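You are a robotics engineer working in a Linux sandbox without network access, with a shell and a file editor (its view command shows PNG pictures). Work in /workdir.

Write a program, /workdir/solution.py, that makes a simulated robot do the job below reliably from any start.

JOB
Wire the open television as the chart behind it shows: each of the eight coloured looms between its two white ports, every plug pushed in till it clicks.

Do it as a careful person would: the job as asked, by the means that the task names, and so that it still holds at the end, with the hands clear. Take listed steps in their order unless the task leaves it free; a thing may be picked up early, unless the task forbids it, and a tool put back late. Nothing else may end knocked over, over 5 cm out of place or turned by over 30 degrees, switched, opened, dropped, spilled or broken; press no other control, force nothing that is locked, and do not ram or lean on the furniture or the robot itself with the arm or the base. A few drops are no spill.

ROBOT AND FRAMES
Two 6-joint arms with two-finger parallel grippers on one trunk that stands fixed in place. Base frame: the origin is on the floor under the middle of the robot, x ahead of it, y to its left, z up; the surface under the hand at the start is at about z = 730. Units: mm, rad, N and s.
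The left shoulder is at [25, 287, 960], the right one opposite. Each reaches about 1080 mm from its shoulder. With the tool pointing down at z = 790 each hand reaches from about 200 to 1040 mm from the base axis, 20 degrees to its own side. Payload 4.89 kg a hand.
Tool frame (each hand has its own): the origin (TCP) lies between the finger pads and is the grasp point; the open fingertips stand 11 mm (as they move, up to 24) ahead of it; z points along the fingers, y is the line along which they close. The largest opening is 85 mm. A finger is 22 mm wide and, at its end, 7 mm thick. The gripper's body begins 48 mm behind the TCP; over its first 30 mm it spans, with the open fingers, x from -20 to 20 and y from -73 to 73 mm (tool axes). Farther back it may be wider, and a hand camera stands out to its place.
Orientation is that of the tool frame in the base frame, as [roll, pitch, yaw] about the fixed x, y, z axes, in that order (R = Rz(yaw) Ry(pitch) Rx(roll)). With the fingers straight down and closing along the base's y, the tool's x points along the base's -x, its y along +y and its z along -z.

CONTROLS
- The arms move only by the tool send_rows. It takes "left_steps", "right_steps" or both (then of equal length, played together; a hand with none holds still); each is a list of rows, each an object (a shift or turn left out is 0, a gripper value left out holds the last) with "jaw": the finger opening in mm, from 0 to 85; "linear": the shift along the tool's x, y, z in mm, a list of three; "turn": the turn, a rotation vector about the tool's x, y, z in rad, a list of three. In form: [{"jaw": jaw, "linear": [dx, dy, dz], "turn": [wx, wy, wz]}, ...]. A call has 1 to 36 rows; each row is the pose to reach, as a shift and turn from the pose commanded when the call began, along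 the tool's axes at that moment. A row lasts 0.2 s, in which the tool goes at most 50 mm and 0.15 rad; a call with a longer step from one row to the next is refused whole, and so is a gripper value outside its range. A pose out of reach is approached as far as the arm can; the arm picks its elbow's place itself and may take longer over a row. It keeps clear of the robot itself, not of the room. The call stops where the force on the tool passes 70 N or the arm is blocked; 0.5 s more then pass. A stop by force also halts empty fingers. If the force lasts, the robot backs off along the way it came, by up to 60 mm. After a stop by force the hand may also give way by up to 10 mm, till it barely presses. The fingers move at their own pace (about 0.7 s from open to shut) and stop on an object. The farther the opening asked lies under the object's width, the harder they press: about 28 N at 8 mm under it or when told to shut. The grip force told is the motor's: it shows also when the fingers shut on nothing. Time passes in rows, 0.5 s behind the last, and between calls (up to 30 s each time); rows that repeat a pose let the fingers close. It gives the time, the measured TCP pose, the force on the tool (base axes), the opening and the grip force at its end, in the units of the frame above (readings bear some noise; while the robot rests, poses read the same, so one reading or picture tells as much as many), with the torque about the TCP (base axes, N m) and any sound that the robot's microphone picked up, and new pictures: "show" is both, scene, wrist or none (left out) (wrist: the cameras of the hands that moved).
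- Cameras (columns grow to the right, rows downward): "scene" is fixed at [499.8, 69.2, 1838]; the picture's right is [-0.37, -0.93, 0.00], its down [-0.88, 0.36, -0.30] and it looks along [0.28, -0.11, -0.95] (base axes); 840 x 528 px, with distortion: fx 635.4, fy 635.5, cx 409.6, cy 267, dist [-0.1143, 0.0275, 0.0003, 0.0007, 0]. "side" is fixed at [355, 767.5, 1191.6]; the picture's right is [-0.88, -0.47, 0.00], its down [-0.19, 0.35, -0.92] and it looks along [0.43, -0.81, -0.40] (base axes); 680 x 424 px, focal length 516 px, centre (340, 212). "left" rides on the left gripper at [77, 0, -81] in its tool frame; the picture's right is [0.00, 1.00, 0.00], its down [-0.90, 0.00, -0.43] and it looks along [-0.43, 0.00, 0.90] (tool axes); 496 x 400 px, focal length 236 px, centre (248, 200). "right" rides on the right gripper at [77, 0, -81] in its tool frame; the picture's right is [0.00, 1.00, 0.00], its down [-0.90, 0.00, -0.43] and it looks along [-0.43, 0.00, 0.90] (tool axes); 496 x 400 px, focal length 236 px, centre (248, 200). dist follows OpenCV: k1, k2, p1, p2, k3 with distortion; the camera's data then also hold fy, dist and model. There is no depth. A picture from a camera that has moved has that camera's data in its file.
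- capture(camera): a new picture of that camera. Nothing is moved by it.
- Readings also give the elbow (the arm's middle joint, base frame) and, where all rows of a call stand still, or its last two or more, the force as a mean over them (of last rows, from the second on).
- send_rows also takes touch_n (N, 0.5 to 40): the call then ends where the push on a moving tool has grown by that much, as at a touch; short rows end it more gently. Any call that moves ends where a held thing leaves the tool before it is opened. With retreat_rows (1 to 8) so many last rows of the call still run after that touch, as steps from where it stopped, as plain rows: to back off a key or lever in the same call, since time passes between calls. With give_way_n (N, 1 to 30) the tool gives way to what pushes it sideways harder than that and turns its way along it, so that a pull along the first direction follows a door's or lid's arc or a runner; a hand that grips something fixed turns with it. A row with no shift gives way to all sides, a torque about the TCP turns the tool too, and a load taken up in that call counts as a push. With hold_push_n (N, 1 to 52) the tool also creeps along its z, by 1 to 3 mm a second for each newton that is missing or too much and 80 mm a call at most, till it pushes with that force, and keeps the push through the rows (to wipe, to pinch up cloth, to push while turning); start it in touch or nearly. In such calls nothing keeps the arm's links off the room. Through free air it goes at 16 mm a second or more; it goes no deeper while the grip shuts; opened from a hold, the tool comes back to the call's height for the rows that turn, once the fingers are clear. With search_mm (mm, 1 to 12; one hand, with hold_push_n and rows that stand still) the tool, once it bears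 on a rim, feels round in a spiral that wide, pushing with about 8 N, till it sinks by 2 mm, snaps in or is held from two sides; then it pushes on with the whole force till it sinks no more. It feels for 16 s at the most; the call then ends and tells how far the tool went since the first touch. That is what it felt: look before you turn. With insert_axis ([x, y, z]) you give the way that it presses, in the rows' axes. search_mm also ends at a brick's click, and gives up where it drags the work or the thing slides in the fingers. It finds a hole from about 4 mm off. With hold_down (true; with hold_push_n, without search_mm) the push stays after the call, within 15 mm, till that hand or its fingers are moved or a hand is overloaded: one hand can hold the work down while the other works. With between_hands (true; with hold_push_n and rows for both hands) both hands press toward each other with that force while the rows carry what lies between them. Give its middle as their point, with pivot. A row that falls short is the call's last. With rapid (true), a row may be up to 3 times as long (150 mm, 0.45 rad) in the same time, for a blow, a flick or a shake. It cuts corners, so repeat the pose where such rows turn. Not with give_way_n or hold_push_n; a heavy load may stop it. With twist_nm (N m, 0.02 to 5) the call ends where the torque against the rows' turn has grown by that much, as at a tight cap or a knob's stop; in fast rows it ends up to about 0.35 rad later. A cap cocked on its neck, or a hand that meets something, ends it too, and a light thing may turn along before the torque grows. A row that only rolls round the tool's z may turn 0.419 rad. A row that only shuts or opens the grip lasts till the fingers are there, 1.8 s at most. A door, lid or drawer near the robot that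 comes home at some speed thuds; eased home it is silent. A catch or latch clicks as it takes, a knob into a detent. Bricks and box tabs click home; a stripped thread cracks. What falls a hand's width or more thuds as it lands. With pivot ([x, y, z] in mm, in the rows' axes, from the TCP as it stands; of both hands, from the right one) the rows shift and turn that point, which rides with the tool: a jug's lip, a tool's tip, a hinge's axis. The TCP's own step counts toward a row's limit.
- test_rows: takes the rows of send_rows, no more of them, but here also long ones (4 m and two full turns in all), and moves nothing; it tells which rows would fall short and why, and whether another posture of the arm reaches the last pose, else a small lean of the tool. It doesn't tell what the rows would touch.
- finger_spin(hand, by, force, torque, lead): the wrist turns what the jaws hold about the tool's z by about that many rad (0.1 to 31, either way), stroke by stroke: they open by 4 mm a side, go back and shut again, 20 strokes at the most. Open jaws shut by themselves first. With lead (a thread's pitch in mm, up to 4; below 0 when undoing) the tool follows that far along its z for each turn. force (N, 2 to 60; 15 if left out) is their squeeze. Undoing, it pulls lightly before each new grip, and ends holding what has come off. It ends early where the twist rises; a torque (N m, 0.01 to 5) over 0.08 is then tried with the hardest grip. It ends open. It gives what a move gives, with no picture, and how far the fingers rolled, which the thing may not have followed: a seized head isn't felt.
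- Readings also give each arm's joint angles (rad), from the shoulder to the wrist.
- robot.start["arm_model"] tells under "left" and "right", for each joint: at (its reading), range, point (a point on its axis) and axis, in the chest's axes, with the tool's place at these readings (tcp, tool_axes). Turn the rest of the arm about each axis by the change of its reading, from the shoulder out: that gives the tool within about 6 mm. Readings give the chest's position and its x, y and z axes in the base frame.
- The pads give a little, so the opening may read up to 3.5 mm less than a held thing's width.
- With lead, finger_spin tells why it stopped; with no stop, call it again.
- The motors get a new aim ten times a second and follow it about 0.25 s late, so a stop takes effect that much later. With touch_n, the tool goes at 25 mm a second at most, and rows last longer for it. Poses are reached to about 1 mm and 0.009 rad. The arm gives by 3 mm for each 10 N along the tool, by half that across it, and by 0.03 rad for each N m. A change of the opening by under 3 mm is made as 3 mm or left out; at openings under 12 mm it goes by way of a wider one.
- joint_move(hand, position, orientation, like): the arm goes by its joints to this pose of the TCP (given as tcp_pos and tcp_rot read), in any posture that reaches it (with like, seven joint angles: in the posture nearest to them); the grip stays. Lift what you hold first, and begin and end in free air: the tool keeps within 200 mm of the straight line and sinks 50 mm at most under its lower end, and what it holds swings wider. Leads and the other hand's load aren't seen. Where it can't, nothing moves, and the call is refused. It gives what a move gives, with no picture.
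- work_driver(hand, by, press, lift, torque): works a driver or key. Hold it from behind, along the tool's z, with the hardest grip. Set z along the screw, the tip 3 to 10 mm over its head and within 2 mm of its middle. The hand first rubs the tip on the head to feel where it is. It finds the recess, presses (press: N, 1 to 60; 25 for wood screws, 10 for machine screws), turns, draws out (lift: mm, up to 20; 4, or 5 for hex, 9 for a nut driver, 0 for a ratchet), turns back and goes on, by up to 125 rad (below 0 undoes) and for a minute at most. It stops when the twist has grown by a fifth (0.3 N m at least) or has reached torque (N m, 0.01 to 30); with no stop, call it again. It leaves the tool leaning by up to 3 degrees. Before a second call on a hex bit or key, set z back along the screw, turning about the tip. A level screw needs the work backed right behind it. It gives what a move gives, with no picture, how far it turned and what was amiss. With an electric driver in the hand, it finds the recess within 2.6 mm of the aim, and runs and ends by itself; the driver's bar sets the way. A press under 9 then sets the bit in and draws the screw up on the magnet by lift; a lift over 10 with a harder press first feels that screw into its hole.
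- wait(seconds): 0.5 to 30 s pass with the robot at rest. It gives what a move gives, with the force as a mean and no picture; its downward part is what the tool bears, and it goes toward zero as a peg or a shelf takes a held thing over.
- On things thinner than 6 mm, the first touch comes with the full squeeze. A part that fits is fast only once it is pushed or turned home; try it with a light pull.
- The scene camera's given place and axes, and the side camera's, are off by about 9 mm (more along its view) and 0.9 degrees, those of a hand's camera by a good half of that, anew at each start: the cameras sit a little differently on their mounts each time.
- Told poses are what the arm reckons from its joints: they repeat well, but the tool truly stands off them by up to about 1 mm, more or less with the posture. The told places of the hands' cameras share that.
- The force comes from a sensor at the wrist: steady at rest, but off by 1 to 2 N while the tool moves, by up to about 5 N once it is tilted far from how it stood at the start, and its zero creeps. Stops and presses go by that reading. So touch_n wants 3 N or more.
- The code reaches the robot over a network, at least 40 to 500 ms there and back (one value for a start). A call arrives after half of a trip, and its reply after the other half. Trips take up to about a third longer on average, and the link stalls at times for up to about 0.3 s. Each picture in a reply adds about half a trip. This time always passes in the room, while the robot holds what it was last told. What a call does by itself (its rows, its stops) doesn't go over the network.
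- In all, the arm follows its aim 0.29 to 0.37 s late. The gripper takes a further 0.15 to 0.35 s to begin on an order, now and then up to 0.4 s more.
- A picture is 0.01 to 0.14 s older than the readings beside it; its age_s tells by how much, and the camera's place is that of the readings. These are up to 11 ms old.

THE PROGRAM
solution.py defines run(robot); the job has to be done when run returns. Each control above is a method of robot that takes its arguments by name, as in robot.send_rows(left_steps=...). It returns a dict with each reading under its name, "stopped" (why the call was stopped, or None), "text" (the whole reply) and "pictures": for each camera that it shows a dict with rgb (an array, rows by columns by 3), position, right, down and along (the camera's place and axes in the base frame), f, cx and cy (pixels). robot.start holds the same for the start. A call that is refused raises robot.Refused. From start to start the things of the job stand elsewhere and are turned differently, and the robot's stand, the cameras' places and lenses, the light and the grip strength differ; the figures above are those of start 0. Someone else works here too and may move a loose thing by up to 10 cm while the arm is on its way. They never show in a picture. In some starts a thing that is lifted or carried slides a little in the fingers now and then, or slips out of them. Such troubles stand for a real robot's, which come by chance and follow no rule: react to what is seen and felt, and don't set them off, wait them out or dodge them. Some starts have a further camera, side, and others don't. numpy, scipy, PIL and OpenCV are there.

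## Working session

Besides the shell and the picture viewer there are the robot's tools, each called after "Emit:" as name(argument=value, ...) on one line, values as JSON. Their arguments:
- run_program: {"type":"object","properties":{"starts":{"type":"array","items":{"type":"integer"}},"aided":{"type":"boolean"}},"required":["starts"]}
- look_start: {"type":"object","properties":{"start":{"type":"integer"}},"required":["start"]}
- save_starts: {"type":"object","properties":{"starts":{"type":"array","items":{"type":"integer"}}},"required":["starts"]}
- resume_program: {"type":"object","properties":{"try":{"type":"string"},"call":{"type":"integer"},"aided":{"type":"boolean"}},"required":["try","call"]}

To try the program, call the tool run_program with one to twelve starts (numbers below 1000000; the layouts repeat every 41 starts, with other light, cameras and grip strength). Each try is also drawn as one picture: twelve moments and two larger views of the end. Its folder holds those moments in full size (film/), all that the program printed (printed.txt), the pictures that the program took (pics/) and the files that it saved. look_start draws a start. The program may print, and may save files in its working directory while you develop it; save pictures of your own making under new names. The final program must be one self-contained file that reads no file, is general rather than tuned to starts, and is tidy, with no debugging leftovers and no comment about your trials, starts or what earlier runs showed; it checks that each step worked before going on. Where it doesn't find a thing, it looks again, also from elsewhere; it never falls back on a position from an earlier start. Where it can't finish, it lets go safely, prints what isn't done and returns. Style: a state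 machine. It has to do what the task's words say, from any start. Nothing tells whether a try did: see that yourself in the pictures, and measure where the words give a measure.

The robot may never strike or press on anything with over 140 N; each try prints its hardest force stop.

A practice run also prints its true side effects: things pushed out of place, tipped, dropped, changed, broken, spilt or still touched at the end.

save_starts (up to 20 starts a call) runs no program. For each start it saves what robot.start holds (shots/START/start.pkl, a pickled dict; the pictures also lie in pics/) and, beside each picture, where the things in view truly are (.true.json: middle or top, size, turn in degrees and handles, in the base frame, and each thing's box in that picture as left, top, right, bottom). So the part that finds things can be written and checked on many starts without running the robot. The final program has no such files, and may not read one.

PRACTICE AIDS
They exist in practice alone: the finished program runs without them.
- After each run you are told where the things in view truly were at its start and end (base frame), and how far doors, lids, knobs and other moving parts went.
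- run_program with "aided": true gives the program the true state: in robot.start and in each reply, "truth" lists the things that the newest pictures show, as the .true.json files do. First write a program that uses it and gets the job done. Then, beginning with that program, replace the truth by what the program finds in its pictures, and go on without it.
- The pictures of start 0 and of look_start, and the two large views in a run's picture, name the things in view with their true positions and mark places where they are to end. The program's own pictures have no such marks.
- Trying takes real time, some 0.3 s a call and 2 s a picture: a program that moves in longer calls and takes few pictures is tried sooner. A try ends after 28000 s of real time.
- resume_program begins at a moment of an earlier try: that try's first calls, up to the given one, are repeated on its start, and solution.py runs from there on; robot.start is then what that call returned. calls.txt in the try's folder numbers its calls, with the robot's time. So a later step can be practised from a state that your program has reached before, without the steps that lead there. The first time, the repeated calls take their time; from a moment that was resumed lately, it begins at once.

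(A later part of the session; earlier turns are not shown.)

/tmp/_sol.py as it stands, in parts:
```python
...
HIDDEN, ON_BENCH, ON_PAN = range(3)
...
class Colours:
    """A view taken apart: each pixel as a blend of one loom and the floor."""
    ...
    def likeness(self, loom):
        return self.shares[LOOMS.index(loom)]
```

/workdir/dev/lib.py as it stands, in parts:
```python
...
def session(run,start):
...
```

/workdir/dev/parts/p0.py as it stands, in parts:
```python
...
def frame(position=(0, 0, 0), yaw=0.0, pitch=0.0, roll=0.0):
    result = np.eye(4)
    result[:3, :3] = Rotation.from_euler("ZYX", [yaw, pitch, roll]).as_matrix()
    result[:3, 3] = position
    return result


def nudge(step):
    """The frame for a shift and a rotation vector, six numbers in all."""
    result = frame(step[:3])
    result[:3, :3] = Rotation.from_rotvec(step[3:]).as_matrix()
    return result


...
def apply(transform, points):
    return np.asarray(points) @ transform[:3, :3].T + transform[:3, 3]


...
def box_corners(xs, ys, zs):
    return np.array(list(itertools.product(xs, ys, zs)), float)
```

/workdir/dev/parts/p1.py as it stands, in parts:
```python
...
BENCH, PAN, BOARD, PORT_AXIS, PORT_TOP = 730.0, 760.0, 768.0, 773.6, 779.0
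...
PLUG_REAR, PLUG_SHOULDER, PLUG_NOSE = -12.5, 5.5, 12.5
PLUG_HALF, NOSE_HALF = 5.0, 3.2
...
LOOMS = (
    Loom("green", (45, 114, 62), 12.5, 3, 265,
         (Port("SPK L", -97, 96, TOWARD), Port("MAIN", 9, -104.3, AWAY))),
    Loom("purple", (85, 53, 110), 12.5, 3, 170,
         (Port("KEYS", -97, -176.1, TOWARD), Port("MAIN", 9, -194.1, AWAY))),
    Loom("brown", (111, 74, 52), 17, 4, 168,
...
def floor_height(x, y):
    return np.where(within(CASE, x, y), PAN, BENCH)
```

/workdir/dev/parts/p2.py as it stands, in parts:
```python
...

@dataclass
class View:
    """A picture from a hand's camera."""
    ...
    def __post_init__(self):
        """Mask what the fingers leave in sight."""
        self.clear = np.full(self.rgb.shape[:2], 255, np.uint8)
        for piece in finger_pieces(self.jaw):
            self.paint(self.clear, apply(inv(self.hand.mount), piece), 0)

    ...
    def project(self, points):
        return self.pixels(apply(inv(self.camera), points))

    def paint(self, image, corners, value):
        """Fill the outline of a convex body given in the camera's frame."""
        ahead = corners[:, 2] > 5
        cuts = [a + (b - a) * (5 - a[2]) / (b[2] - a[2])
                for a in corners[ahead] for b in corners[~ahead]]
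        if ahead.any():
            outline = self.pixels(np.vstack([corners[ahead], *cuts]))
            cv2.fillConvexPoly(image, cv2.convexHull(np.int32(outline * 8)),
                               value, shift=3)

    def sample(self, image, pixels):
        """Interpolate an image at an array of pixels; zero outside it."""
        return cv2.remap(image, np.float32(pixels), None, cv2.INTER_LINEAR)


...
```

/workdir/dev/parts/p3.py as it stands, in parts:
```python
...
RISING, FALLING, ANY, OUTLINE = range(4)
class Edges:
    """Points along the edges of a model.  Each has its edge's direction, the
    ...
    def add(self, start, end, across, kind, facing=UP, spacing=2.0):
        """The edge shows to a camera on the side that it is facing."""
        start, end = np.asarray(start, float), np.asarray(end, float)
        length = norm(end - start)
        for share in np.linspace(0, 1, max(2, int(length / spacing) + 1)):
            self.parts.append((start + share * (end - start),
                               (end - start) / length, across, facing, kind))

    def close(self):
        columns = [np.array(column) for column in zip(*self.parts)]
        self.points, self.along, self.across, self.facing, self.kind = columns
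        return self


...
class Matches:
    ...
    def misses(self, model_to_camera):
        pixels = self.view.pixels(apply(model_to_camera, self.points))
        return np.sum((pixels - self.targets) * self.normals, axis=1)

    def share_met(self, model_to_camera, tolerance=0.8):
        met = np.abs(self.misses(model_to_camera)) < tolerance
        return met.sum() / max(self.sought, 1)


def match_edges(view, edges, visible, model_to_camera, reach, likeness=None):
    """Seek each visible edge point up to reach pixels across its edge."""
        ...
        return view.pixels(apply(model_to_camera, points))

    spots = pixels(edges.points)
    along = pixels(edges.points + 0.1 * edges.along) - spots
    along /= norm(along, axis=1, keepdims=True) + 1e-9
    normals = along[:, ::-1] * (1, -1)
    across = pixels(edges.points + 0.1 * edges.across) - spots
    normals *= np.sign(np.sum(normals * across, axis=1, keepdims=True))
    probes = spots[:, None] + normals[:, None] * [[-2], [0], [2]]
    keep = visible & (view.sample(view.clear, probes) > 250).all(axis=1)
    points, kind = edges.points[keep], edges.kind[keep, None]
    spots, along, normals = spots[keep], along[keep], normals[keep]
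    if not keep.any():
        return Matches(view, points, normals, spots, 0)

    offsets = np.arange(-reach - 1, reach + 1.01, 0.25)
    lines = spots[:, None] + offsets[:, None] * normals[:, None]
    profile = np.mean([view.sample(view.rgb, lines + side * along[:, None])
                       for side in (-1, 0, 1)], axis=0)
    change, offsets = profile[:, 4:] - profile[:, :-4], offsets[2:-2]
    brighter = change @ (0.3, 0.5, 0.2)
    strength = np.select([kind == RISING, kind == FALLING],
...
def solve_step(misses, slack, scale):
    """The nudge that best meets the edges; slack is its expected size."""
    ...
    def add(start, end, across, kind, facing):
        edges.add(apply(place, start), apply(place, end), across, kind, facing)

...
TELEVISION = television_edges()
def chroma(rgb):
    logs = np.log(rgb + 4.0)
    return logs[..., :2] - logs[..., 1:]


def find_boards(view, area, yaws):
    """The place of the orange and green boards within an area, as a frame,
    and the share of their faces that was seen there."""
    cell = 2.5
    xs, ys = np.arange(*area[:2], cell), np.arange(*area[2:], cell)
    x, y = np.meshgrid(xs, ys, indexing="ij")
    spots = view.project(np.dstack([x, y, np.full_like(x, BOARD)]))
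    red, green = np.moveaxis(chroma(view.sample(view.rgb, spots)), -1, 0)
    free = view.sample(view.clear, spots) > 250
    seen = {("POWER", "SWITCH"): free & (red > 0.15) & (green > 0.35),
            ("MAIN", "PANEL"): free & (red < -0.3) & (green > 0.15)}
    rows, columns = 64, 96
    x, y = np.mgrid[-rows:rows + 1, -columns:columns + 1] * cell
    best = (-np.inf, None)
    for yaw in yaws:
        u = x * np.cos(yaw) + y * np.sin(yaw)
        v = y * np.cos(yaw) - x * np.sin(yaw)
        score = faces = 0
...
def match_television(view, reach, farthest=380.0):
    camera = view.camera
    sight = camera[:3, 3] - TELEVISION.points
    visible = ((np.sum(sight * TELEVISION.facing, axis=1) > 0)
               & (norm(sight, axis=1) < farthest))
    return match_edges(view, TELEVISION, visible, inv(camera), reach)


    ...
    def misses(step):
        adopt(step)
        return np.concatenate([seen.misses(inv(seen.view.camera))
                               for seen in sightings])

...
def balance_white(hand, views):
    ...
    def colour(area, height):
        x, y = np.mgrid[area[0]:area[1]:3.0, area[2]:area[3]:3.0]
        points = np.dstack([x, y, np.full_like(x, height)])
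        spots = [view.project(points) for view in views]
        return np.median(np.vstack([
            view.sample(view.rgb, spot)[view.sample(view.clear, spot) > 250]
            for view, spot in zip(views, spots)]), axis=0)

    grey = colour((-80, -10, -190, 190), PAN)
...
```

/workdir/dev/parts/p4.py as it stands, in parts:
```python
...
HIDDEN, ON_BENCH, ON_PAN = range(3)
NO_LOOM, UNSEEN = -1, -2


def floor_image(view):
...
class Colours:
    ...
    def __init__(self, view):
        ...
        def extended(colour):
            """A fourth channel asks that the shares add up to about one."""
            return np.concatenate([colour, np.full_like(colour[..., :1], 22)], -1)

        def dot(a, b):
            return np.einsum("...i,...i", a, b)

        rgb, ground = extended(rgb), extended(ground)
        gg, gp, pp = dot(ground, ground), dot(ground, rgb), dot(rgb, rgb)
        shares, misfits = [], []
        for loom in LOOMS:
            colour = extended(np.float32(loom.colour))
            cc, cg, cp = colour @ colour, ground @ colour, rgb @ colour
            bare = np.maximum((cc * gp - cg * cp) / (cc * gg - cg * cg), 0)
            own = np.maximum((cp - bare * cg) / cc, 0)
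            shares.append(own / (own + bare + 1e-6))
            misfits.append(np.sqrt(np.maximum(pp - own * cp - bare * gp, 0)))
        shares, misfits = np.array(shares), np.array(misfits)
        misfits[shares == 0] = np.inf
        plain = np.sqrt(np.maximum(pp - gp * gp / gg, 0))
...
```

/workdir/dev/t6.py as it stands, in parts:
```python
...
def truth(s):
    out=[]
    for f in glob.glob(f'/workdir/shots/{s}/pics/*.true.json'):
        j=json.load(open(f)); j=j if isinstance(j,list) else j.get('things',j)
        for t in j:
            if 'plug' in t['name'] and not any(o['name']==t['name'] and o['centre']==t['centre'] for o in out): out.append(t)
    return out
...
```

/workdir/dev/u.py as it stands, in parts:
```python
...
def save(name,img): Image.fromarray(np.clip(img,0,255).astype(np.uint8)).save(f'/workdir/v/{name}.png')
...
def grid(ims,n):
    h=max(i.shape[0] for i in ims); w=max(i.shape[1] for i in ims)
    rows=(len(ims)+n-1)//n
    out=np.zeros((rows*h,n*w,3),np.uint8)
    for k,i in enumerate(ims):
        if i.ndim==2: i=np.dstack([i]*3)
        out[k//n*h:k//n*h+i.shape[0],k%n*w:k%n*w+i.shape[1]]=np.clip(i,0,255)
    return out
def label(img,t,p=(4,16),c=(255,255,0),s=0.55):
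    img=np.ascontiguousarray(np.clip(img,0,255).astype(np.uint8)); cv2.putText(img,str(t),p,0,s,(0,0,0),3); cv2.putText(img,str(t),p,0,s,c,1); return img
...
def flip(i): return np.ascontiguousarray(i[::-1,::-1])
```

View /workdir/v/t.png

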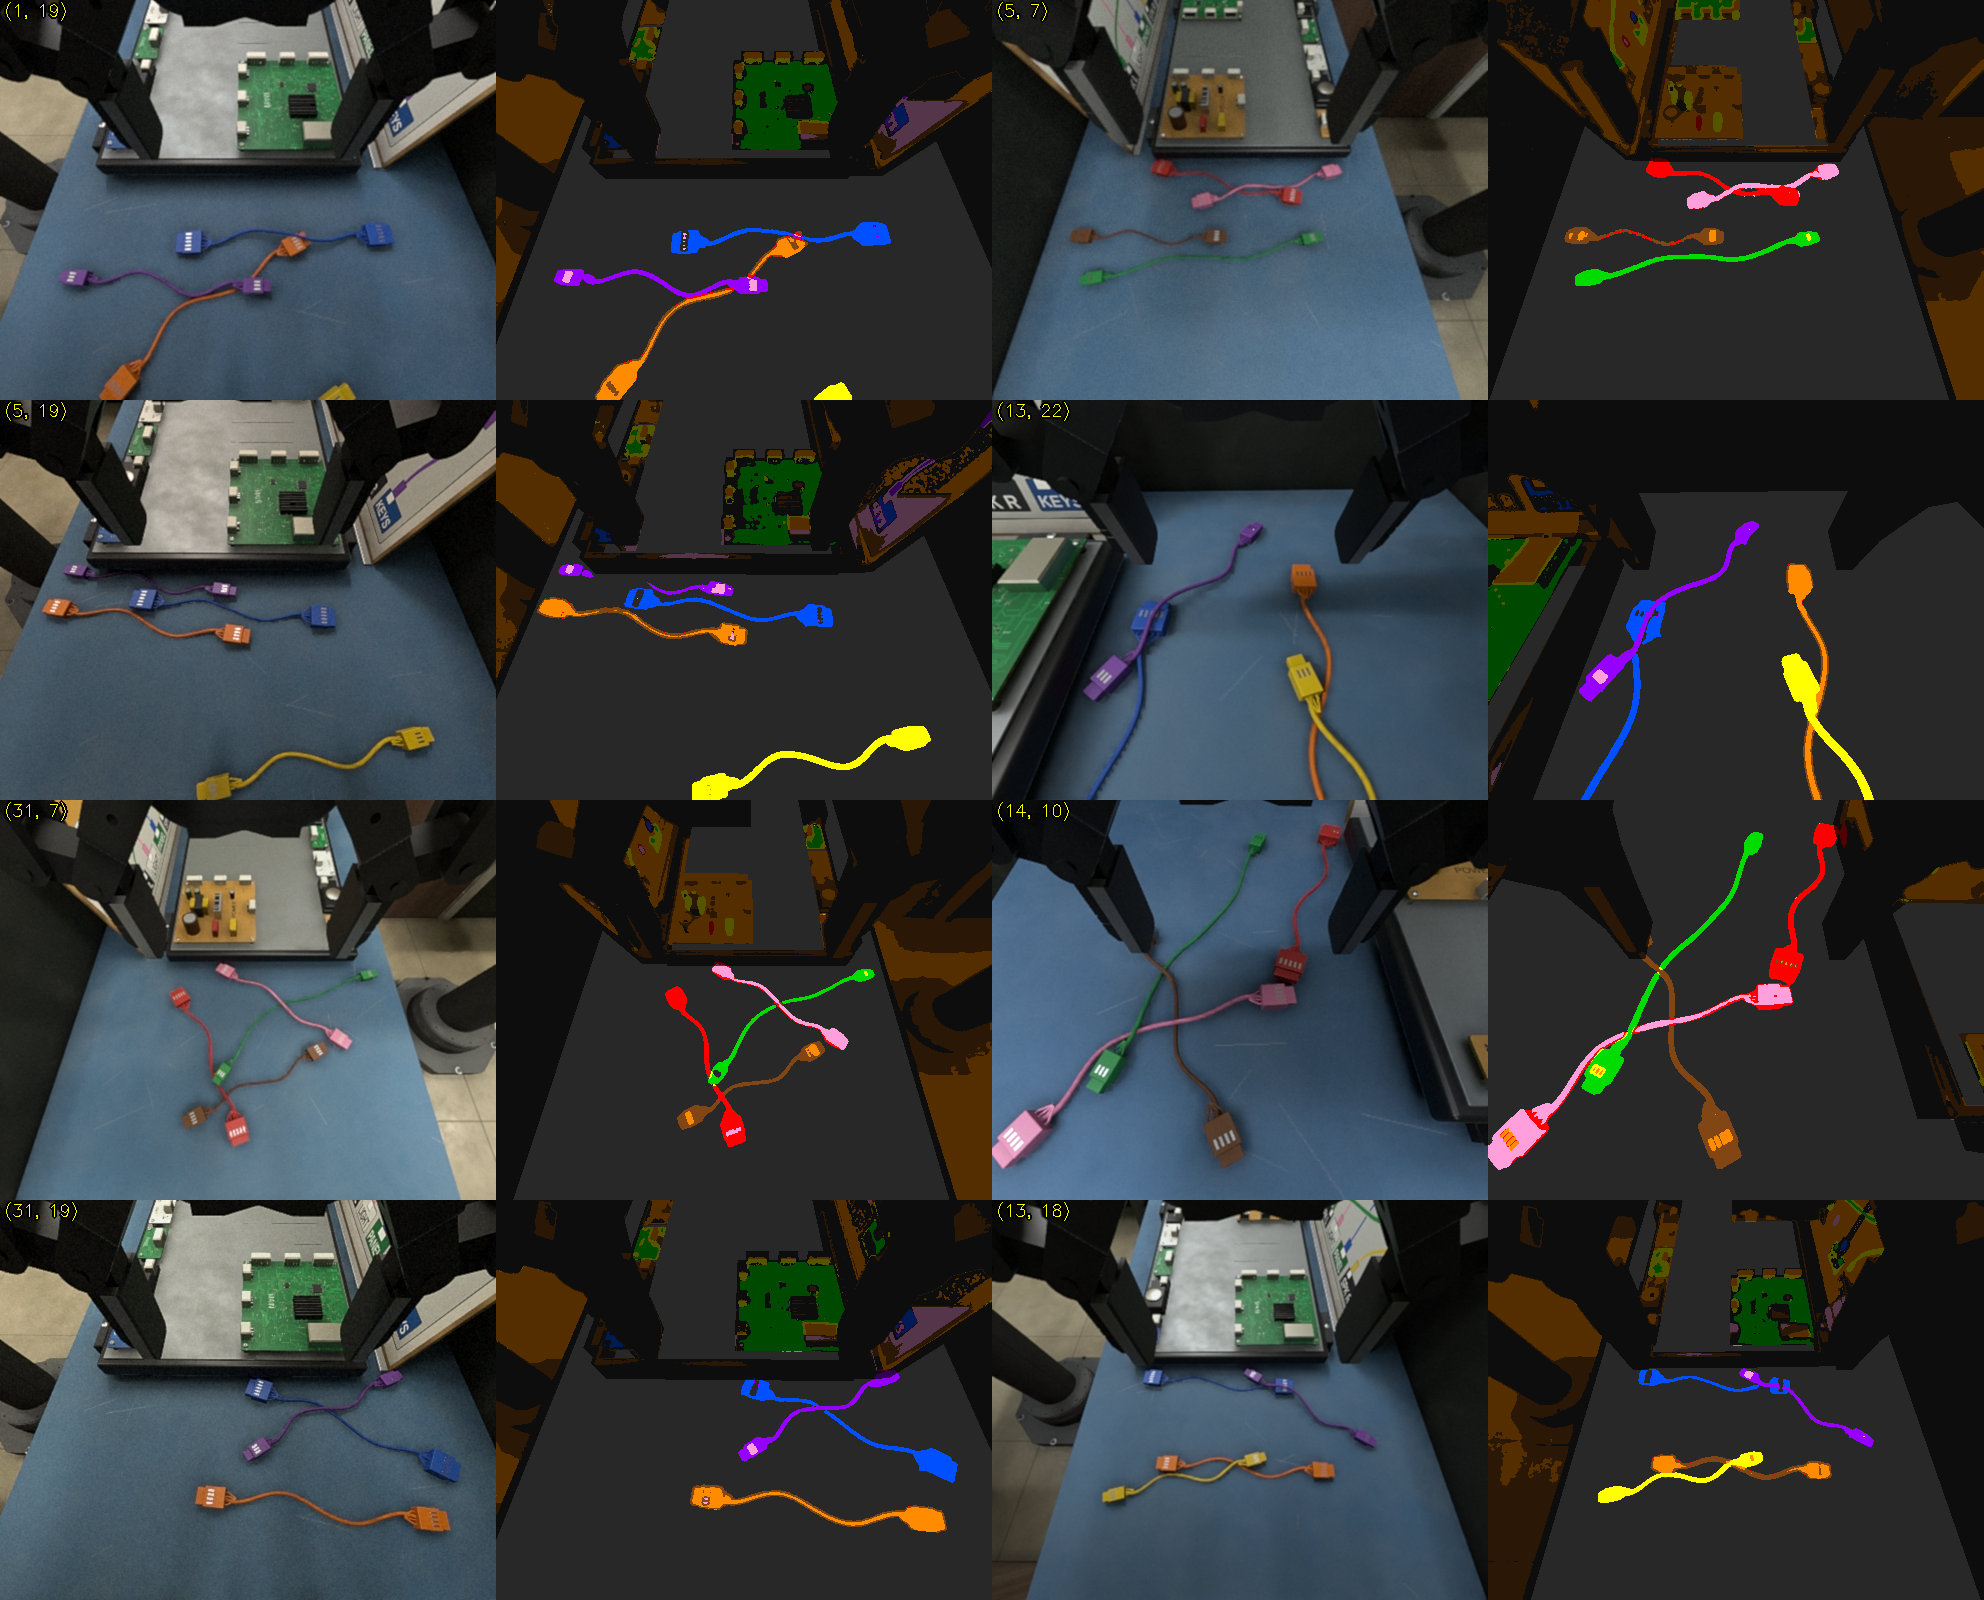

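```bash
cd /workdir/dev; python3 - <<'E'
s=open('parts/p3.py').read()
s=s.replace('''    probes = spots[:, None] + normals[:, None] * [[-2], [0], [2]]
    keep = visible & (view.sample(view.clear, probes) > 250).all(axis=1)
    points, kind = edges.points[keep], edges.kind[keep, None]
    spots, along, normals = spots[keep], along[keep], normals[keep]
    if not keep.any():
''','''    points, kind = edges.points[visible], edges.kind[visible, None]
    spots, along, normals = spots[visible], along[visible], normals[visible]
    if not visible.any():
''')
s=s.replace('''               & (norm(sight, axis=1) < farthest))
''','''               & (norm(sight, axis=1) < farthest)
               & view.shows(TELEVISION.points))
''')
s=s.replace('''    free = view.sample(view.clear, spots) > 250
''','''    free = view.shows(points)
''').replace('''    spots = view.project(np.dstack([x, y, np.full_like(x, BOARD)]))
    red, green = np.moveaxis(chroma(view.sample(view.rgb, spots)), -1, 0)
''','''    points = np.dstack([x, y, np.full_like(x, BOARD)])
    red, green = np.moveaxis(chroma(view.read(view.rgb, points)), -1, 0)
''')
s=s.replace('''        spots = [view.project(points) for view in views]
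        return np.median(np.vstack([
            view.sample(view.rgb, spot)[view.sample(view.clear, spot) > 250]
            for view, spot in zip(views, spots)]), axis=0)
''','''        return np.median(np.vstack([view.read(view.rgb, points)[view.shows(points)]
                                    for view in views]), axis=0)
''')
s=s.replace('view.sample(','sample(')
open('parts/p3.py','w').write(s)
s=open('parts/p2.py').read()
s=s.replace('''    def sample(self, image, pixels):
        """Interpolate an image at an array of pixels; zero outside it."""
        return cv2.remap(image, np.float32(pixels), None, cv2.INTER_LINEAR)
''','''    def read(self, image, points, blend=cv2.INTER_LINEAR):
        """What an image of this view holds where the points appear."""
        spots = self.project(points)
        if spots.ndim == 3:
            return sample(image, spots, blend)
        return sample(image, spots[None], blend)[0]

    def shows(self, points):
        return self.read(self.clear, points) > 250
''')
s=s.replace('''        self.clear = np.full(self.rgb.shape[:2], 255, np.uint8)
''','''        self.clear = np.zeros(self.rgb.shape[:2], np.uint8)
        self.clear[2:-2, 2:-2] = 255
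''')
s=s.replace('''@dataclass
class View:''','''def sample(image, pixels, blend=cv2.INTER_LINEAR):
    """An image's values at a grid of pixels; zero outside it."""
    return cv2.remap(image, np.float32(pixels), None, blend)


@dataclass
class View:''')
open('parts/p2.py','w').write(s)
E
cat > parts/p5.py <<'E'
# ------------------------------------------------------- seeing the plugs

STRIP_FROM, STRIP_TO, STRIP_HALF = -2.3, 2.9, 0.75


def plug_boxes(loom):
    """The low and high corners of a plug's body and of its nose."""
    half = loom.width / 2
    return np.array([[(PLUG_REAR, -half, -PLUG_HALF), (PLUG_SHOULDER, half, PLUG_HALF)],
                     [(PLUG_SHOULDER, 1.5 - half, -NOSE_HALF),
                      (PLUG_NOSE, half - 1.5, NOSE_HALF)]])


def crossings(points, eye, box):
    """Whether each point's line of sight meets a box before or behind it."""
    sight = points - eye + 1e-6
    near, far = (box[0] + 0.05 - eye) / sight, (box[1] - 0.05 - eye) / sight
    enter = np.minimum(near, far).max(axis=1)
    meets = enter < np.maximum(near, far).min(axis=1)
    return meets & (enter < 1), meets & (enter >= 1)


def plug_edges(loom, eye, with_strips):
    """A plug's edges as they show from an eye, given in the plug's frame,
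    and which of their points are in sight."""
    edges, axes, boxes = Edges(), np.eye(3), plug_boxes(loom)
    for box, (i, j, k) in itertools.product(boxes, ((0, 1, 2), (1, 2, 0), (2, 0, 1))):
        for high_j, high_k in itertools.product((0, 1), (0, 1)):
            start = box[0].copy()
            start[[j, k]] = box[high_j, j], box[high_k, k]
            end = start + axes[i] * (box[1, i] - box[0, i])
            faces = axes[[j, k]] * [[2 * high_j - 1], [2 * high_k - 1]]
            facing = faces @ (eye - start) / norm(eye - start)
            if facing.max() > 0 and not 0 < facing.min() < 0.2:
                edges.add(start + axes[i], end - axes[i], -faces[facing.argmin()],
                          ANY if facing.min() > 0 else OUTLINE, spacing=1.2)
    top = np.sign(eye[2]) * PLUG_HALF
    pitch = loom.width / (loom.pins + 1)
    for y in (np.arange(loom.pins) - (loom.pins - 1) / 2) * pitch:
        if with_strips:
            for x in (STRIP_FROM, STRIP_TO):
                edges.add((x, y - 0.1, top), (x, y + 0.1, top), axes[0], ANY)
    edges.close()
    visible = np.ones(len(edges.points), bool)
    for box in boxes:
        before, behind = crossings(edges.points, eye, box)
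        visible &= ~before
        edges.kind[behind] = ANY
    x, y, z = edges.points.T
    wires = (x == PLUG_REAR) & (np.abs(y) < loom.width / 2 - 1.5) & (z * top < 0)
    return edges, visible & ~wires


def match_plug(colours, loom, plug, reach, held=False):
    view = colours.view
    eye = apply(inv(plug), view.camera[:3, 3])
    edges, visible = plug_edges(loom, eye, norm(eye) < 210 and reach <= 2)
    if not held:
        visible &= view.shows(apply(plug, edges.points))
    return match_edges(view, edges, visible, inv(view.camera) @ plug, reach,
                       colours.likeness(loom))


def fit_plug(pictures, loom, guess, slack, reaches=(3, 2, 1.5, 1.5), held=False):
    """Refine a plug's frame in one or more pictures.  Also gives the share
    of its edges that were met."""
    plug = guess
    for reach in reaches:
        found = [(match_plug(colours, loom, plug, reach, held),
                  inv(colours.view.camera)) for colours in pictures]
        plug = guess @ nudge(solve_step(
            lambda step: np.concatenate([matches.misses(camera @ guess @ nudge(step))
                                         for matches, camera in found]),
            slack, scale=reach / 2.5))
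    met = sum(matches.share_met(camera @ plug) * matches.sought
              for matches, camera in found)
    return plug, met / max(sum(matches.sought for matches, _ in found), 40)


def plug_evidence(colours, loom):
    """An image: +1 for the loom, -1 for anything else, 0 where hidden."""
    own = np.uint8(colours.likeness(loom) > 0.45)
    own = cv2.morphologyEx(own, cv2.MORPH_CLOSE, np.ones((5, 5), np.uint8))
    evidence = np.float32(own) * 2 - 1
    evidence[colours.floor == HIDDEN] *= 0.3
    evidence[colours.view.clear == 0] = 0
    return evidence


def plug_pattern(view, loom, plug, corner, size):
    """How a plug, the wires behind it and the ground around it would count."""
    body, nose = (box_corners(*box.T) for box in plug_boxes(loom))
    half = loom.width / 2
    pattern = np.zeros((size, size), np.float32)
    around = box_corners((PLUG_REAR - 3, PLUG_NOSE + 7), (-half - 3, half + 3), (-5, 5))
    wake = box_corners((PLUG_REAR - 9, PLUG_REAR), (1 - half, half - 1), (-5, 3))
    wires = np.vstack([box_corners((PLUG_REAR,), (3 - half, half - 3), (0, 2)),
                       box_corners((PLUG_REAR - 9,), (-1, 1), (-1, 1))])
    for corners, value in ((around, -0.7), (wake, 0), (wires, 0.7), (nose, 1), (body, 1)):
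        outline = view.project(apply(plug, corners)) - corner
        cv2.fillConvexPoly(pattern, cv2.convexHull(np.int32(outline * 8)), value, shift=3)
    return pattern


def seek_plug(colours, loom, spot, evidence, radius=9.0, roll=0.0):
    """The best frame for a plug that lies near a spot, and how well its
    outline agrees with the picture."""
    view = colours.view
    rest = loom.width / 2 if roll else PLUG_HALF
    middle = np.array([spot[0], spot[1], floor_height(*spot[:2]) + rest])
    scale = view.lens[0] / apply(inv(view.camera), middle)[2]
    half, play = int(34 * scale), int(radius * scale)
    centre = view.project(middle)
    size = 2 * half + 1
    area = cv2.warpAffine(evidence, np.c_[np.eye(2), half + play - centre],
                          (size + 2 * play,) * 2)
    best = (-np.inf,)
    for yaw in np.radians(np.arange(0, 360, 10)):
        pattern = plug_pattern(view, loom, frame(middle, yaw, 0, roll), centre - half, size)
        score = cv2.matchTemplate(area, pattern, cv2.TM_CCORR) / np.abs(pattern).sum()
        _, peak, _, place = cv2.minMaxLoc(score)
        best = max(best, (peak, yaw, place))
    score, yaw, place = best
    return frame(view.locate(centre + place - play, middle[2]), yaw, 0, roll), score


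def colour_agrees(view, loom, plug):
    """Whether the plain part of a plug's top has this loom's colour."""
    top = np.sign(plug[2, 2]) * PLUG_HALF
    patch = box_corners((-10.5, -8, -5.5), (-3, 0, 3), (top,))
    seen = np.median(view.read(view.rgb, apply(plug, patch)), axis=0) * view.hand.gain

    def distance(other):
        colour = np.array(other.colour, float)
        tint = np.arcsinh(chroma(seen) / 0.6) - np.arcsinh(chroma(colour) / 0.6)
        return norm([*tint, 0.6 * np.log((seen.sum() + 1) / colour.sum())])

    return distance(loom) < min(map(distance, LOOMS)) + 0.08


E
python3 - <<'E'
s=open('/workdir/dev/parts/p2.py').read()
s=s.replace('''    def paint(self''','''    def locate(self, pixel, height):
        """The point at this height that a pixel shows."""
        f, cx, cy = self.lens
        camera = self.camera
        ray = camera[:3, :3] @ (pixel[0] + 0.5 - cx, pixel[1] + 0.5 - cy, f)
        return camera[:3, 3] + ray * (height - camera[2, 3]) / ray[2]

    def paint(self''')
open('/workdir/dev/parts/p2.py','w').write(s)
E
cat >> lib.py <<'E'
LM={l.name:l for l in LOOMS}
def crop(view,loom,plug,size=300,txt='',mm=26,held=False):
    c=view.project(plug[:3,3]); h=int(mm*view.lens[0]/apply(inv(view.camera),plug[:3,3])[2]); k=size/(2*h)
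    M=np.c_[np.eye(2)*k,size/2-c*k]; im=cv2.warpAffine(np.uint8((view.rgb/255)**.8*255),M,(size,size),flags=cv2.INTER_CUBIC)
    e,vis=plug_edges(loom,apply(inv(plug),view.camera[:3,3]),True)
    for p in view.project(apply(plug,e.points[vis])): cv2.circle(im,tuple(np.int32((M@[*p,1])*8)),8,(255,255,255),-1,cv2.LINE_AA,3)
    im=flip(im)
    for i,t in enumerate(txt.split('\n')): im=label(im,t,(3,14+15*i),s=0.42)
    return im
def rpy(T): return np.degrees(Rotation.from_matrix(T[:3,:3]).as_euler('ZYX'))
E
cat > t8.py <<'E'
from lib import *
from t6 import truth
ims=[];E=[]
for s in (1,5,13,14,29,31):
    H,view=session(9,s)
    for n in (10,11,21,22):
        v=view(n); c=Colours(v)
        for t in truth(s):
            p=apply(v.hand.base_to_tv,t['centre']); l=LM[t['name'][:-5]]
            if not v.shows(p+box_corners((-14,14),(-14,14),(0,))).all() or norm(p-v.camera[:3,3])>215: continue
            t0=time.time(); g,sc=seek_plug(c,l,p+np.random.uniform(-4,4,3),plug_evidence(c,l))
            P,q=fit_plug([c],l,g,[4,4,1.5,.08,.1,.2]); a=rpy(P)
            e=P[:3,3]-p; print(s,n,l.name,round(sc,2),round(q,2),e,round((a[0]-t['yaw']+90)%360-180),a[1:].round(),t['tilt'],t['centre'][2],colour_agrees(v,l,P),round(time.time()-t0,2))
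            ims.append(crop(v,l,P,txt=f'{s} {n} {sc:.2f} {q:.2f}'))
save('t',grid(ims[:30],6))
E
python3 t8.py
```

```text
1 10 red 0.64 0.81 [-0.421 -1.017 -1.921] -1 [-3.  2.] 90 735.0 True 0.05
1 10 pink 0.79 0.68 [ 2.933 -0.963 -1.505] 2 [18.  4.] 90 735.0 True 0.04
1 10 brown 0.81 0.67 [ 0.035  0.209 -1.47 ] 0 [-2.  3.] 90 735.0 True 0.05
1 11 red 0.91 0.89 [ 0.999 -1.173 -2.16 ] 1 [-1. -2.] 90 735.0 True 0.04
1 21 orange 0.9 0.97 [ 0.138 -0.067 -0.738] -1 [-2.  3.] 90 735.0 True 0.04
1 21 blue 0.69 0.81 [ 1.949  1.357 -2.053] 2 [ 4. -5.] 90 735.0 True 0.04
1 22 orange 0.76 0.79 [-1.035  0.171 -0.115] -1 [0. 0.] 90 735.0 True 0.04
5 10 red 0.9 0.71 [ 1.163 -0.83   0.089] -1 [6. 3.] 90 735.0 True 0.04
5 10 pink 0.88 0.73 [-0.191 -0.622 -0.986] -1 [-2.  2.] 90 735.0 True 0.05
5 11 pink 0.91 0.81 [ 0.619 -1.012 -0.962] 0 [ 2. -1.] 87 735.0 True 0.04
5 11 brown 0.85 0.73 [ 0.581 -0.574  0.608] 1 [ 4. -4.] 90 735.0 True 0.05
5 21 orange 0.55 0.74 [ 0.083  0.981 -1.786] 2 [-3.  1.] 90 735.0 False 0.05
5 21 blue 0.53 0.63 [ 1.587  0.447 -0.798] -1 [3. 1.] 90 735.0 True 0.04
5 22 orange 0.89 0.68 [ 0.64   0.852 -1.537] -1 [-3. -1.] 90 735.0 True 0.05
5 22 blue 0.72 0.59 [ 0.369  0.687 -1.015] 7 [-1.  6.] 90 735.0 True 0.04
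13 10 red 0.86 0.88 [ 0.84  -1.421 -3.625] 0 [-1.  1.] 90 735.0 True 0.05
13 10 pink 0.88 0.78 [ 0.108  0.772 -2.164] 0 [-2. -1.] 90 735.0 True 0.04
13 10 brown 0.85 0.84 [ 1.515  0.247 -2.39 ] -1 [-2.  8.] 92 737.0 True 0.04
13 11 red 0.91 0.99 [ 1.74  -0.168 -2.479] 0 [-0. -1.] 90 735.0 True 0.04
13 11 pink 0.89 0.8 [ 0.966  1.154 -2.264] 0 [-0. -0.] 90 735.0 True 0.04
13 11 brown 0.91 0.81 [ 0.279  1.292 -2.731] -2 [-5. 12.] 92 737.0 True 0.05
13 21 orange 0.89 0.8 [ 0.254  0.253 -0.092] 0 [ 4. -0.] 90 735.0 True 0.04
13 21 blue 0.23 0.38 [ 2.613  0.963 -1.285] 0 [ 1. -0.] 90 735.0 True 0.04
13 22 orange 0.82 0.85 [ 1.489 -0.395 -1.017] 0 [-0. -1.] 90 735.0 True 0.04
13 22 blue 0.46 0.33 [-6.506  0.177  0.529] -171 [-3.  0.] 90 735.0 True 0.04
14 10 red 0.88 0.74 [ 1.302 -0.035  0.512] -1 [4. 0.] 90 735.0 True 0.04
14 10 pink 0.8 0.58 [ 1.425 -0.027 -0.554] -3 [-3.  1.] 87 735.0 True 0.04
14 10 brown 0.88 0.79 [ 0.366  0.677 -1.152] 1 [-4. -3.] 90 735.0 True 0.05
14 11 brown 0.78 0.7 [ 1.497  2.444 -2.499] -1 [ 3. -1.] 86 735.0 True 0.05
14 21 orange 0.91 0.91 [-0.05   0.17  -1.756] 2 [ -4. -10.] 90 735.0 True 0.04
14 21 blue 0.17 0.48 [ 5.885 -1.767 -1.106] -2 [10.  2.] 90 735.0 True 0.04
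14 22 orange 0.91 0.99 [ 0.142 -1.52  -1.74 ] 0 [-0.  0.] 90 735.0 True 0.04
14 22 blue 0.87 0.86 [ 2.038  0.094 -3.358] 0 [-1.  1.] 90 735.0 True 0.04
29 10 red 0.93 0.89 [ 0.25  -0.876 -1.574] -1 [-3.  2.] 90 735.0 True 0.05
29 10 pink 0.86 0.85 [ 3.353  0.692 -2.804] 1 [ 2. -6.] 90 735.0 True 0.04
29 10 brown 0.74 0.7 [ 0.593  0.065 -0.974] -1 [3. 2.] 90 735.0 True 0.04
29 11 red 0.88 0.94 [ 1.536 -1.362 -2.974] 0 [-2. -2.] 90 735.0 True 0.05
29 11 pink 0.88 0.79 [ 0.431  0.22  -1.952] 1 [-4.  1.] 90 735.0 True 0.05
29 21 blue 0.68 0.67 [ 0.983  0.431 -0.23 ] -1 [3. 1.] 90 735.0 True 0.04
29 22 orange 0.92 0.79 [ 0.655  1.213 -1.485] 2 [4. 1.] 91 737.0 True 0.05
29 22 blue 0.85 0.73 [ 2.159  1.816 -2.347] 1 [-1.  1.] 90 735.0 True 0.04
31 10 pink 0.93 0.92 [ 1.068  0.073 -1.993] 2 [-2. -6.] 89 735.0 True 0.04
31 10 brown 0.85 0.82 [ 0.242 -0.229  0.094] -1 [4. 2.] 90 735.0 True 0.04
31 11 red 0.85 0.86 [ 0.175  2.019 -2.918] -1 [ 4. -2.] 86 735.0 True 0.05
31 11 red 0.82 0.85 [ 2.216 -0.7   -3.724] 1 [-0.  2.] 90 735.0 True 0.04
31 11 pink 0.81 0.89 [-0.602 -1.001 -0.801] 0 [-1. -1.] 90 735.0 True 0.04
31 21 orange 0.88 0.88 [ 1.096 -0.708 -0.959] 0 [1. 2.] 90 735.0 True 0.04
31 22 blue 0.61 0.78 [ 0.714  0.912 -2.129] 1 [-2. -1.] 90 735.0 True 0.05
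```

View /workdir/v/t.png

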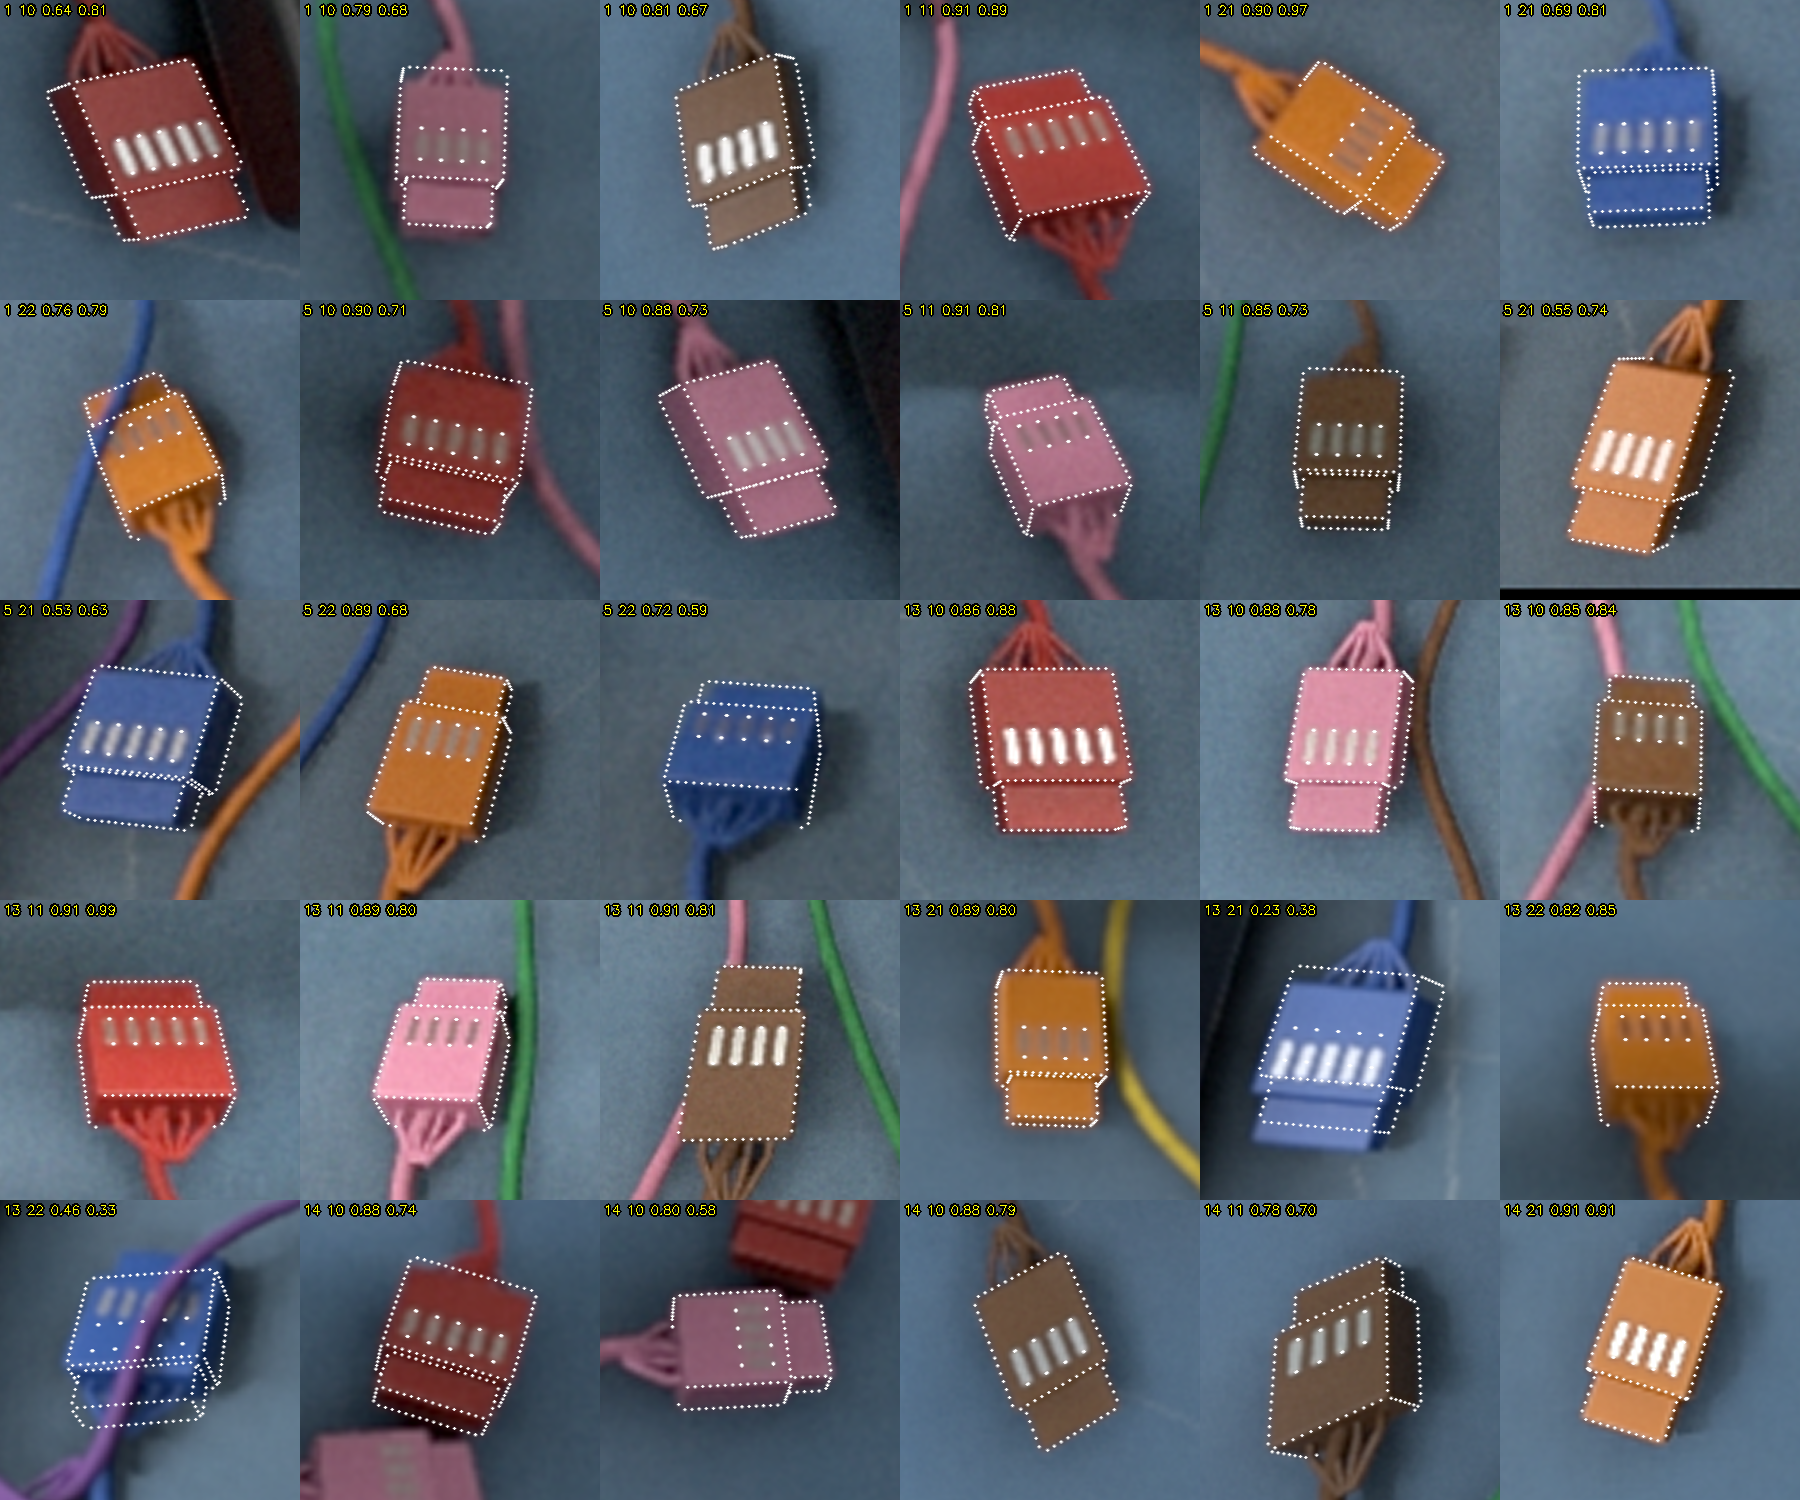

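```bash
cd /workdir/dev; python3 - <<'E'
s=open('parts/p4.py').read()
a=s.index("        for loom in LOOMS:\n            colour = extended"); b=s.index("        plain = ")
s=s[:a]+'''        for loom, sheen in itertools.product(LOOMS, SHEENS):
            colour = extended(np.float32(loom.colour) + sheen)
            cc, cg, cp = colour @ colour, ground @ colour, rgb @ colour
            bare = np.maximum((cc * gp - cg * cp) / (cc * gg - cg * cg), 0)
            own = np.maximum((cp - bare * cg) / cc, 0)
            share = own / (own + bare + 1e-6)
            misfit = np.sqrt(np.maximum(pp - own * cp - bare * gp, 0))
            shares.append(share)
            misfits.append(np.where(share > (0.7 if sheen else 0), misfit, np.inf))
        shares, misfits = (np.reshape(stack, (len(LOOMS), len(SHEENS), *gg.shape))
                           for stack in (shares, misfits))
        shares = np.where(misfits[:, 0] <= misfits[:, 1], shares[:, 0], shares[:, 1])
        misfits = misfits.min(axis=1)
'''+s[b:]
s=s.replace("NO_LOOM, UNSEEN = -1, -2\n","NO_LOOM, UNSEEN = -1, -2\nSHEENS = (0, 45)\n")
open('parts/p4.py','w').write(s)
s=open('parts/p5.py').read()
a=s.index("    def distance(other):")
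s=s[:a]+'''    def distance(other):
        colours = np.add(other.colour, np.linspace(0, SHEENS[1], 4)[:, None])
        tint = np.arcsinh(chroma(seen) / 0.6) - np.arcsinh(chroma(colours) / 0.6)
        light = 0.5 * np.log((seen.sum() + 1) / colours.sum(axis=1))
        return norm(np.c_[tint, light], axis=1).min()

    return distance(loom) < min(map(distance, LOOMS)) + 0.08


'''
open('parts/p5.py','w').write(s)
E
cat > t9.py <<'E'
import lib
from lib import *
from t6 import truth
D=[]
for s in (1,5,13,14,29,31):
    H,view=session(9,s)
    for n in (10,11,21,22):
        v=view(n); c=Colours(v)
        for t in truth(s):
            p=apply(v.hand.base_to_tv,t['centre']); l=LM[t['name'][:-5]]
            if t['tilt']!=90 or t['centre'][2]!=735 or not v.shows(p+box_corners((-14,14),(-14,14),(0,))).all() or norm(p-v.camera[:3,3])>200: continue
            g,sc=seek_plug(c,l,p,plug_evidence(c,l)); P,q=fit_plug([c],l,g,[4,4,.01,1e-4,1e-4,.2])
            if q>.55: D.append((c,l,P))
            else: print(s,n,l.name,sc,q)
        c.labels=None
print(len(D))
R={}
for c,l,P in D:
    v=c.view; eye=apply(inv(P),v.camera[:3,3]); e,vis=plug_edges(l,eye,True); vis&=v.shows(apply(P,e.points))
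    m=match_edges(v,e,vis,inv(v.camera)@P,2,c.likeness(l)); r=-m.misses(inv(v.camera)@P)
    for p,n,x in zip(m.points,m.normals,r):
        i=np.argmin(norm(e.points-p,axis=1)); al=int(np.argmax(abs(e.along[i])))
        ax=1 if al==0 else 0 if al==1 else 1
        d=np.eye(3)[ax]*(np.sign(p[1]) if ax==1 else 1); g=(v.project(apply(P,p+.1*d))-v.project(apply(P,p)))@n*10
        if abs(g)<.8: continue
        key=(['side','cross','vert'][al],round(p[0],1) if al==1 else ('nose' if p[0]>5.6 else 'body'),round(p[2],1) if al!=2 else 0,int(e.kind[i]))
        R.setdefault(key,[]).append(x/g)
for k in sorted(R,key=str):
    if len(R[k])>25: print(k,len(R[k]),np.percentile(R[k],[25,50,75]).round(2))
E
python3 t9.py
```

```text
13 22 blue 0.5636606216430664 0.2727272727272727
34
('cross', np.float64(-12.5), np.float64(5.0), 2) 120 [0.02 0.08 0.15]
('cross', np.float64(-12.5), np.float64(5.0), 3) 149 [0.25 0.37 0.55]
('cross', np.float64(-2.3), np.float64(5.0), 2) 300 [-0.24 -0.14 -0.04]
('cross', np.float64(12.5), np.float64(-3.2), 3) 188 [-0.22 -0.12  0.03]
('cross', np.float64(12.5), np.float64(3.2), 2) 141 [0.4  0.54 0.68]
('cross', np.float64(12.5), np.float64(3.2), 3) 221 [-0.03  0.1   0.17]
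('cross', np.float64(2.9), np.float64(5.0), 2) 302 [-0.12 -0.02  0.08]
('cross', np.float64(5.5), np.float64(3.2), 2) 219 [-0.61 -0.34 -0.07]
('cross', np.float64(5.5), np.float64(5.0), 2) 377 [-0.36 -0.01  0.23]
('side', 'body', np.float64(-5.0), 3) 265 [-0.4  -0.25 -0.13]
('side', 'body', np.float64(5.0), 2) 266 [-0.15 -0.06  0.09]
('side', 'body', np.float64(5.0), 3) 474 [-0.22 -0.12 -0.04]
('side', 'nose', np.float64(-3.2), 3) 103 [-0.66 -0.46 -0.27]
('side', 'nose', np.float64(3.2), 2) 119 [-0.01  0.07  0.22]
('side', 'nose', np.float64(3.2), 3) 140 [-0.26 -0.13 -0.02]
('vert', 'body', 0, 2) 69 [-0.49 -0.2   0.2 ]
('vert', 'body', 0, 3) 249 [-0.93 -0.43 -0.2 ]
('vert', 'nose', 0, 3) 88 [-0.52 -0.31 -0.02]
```

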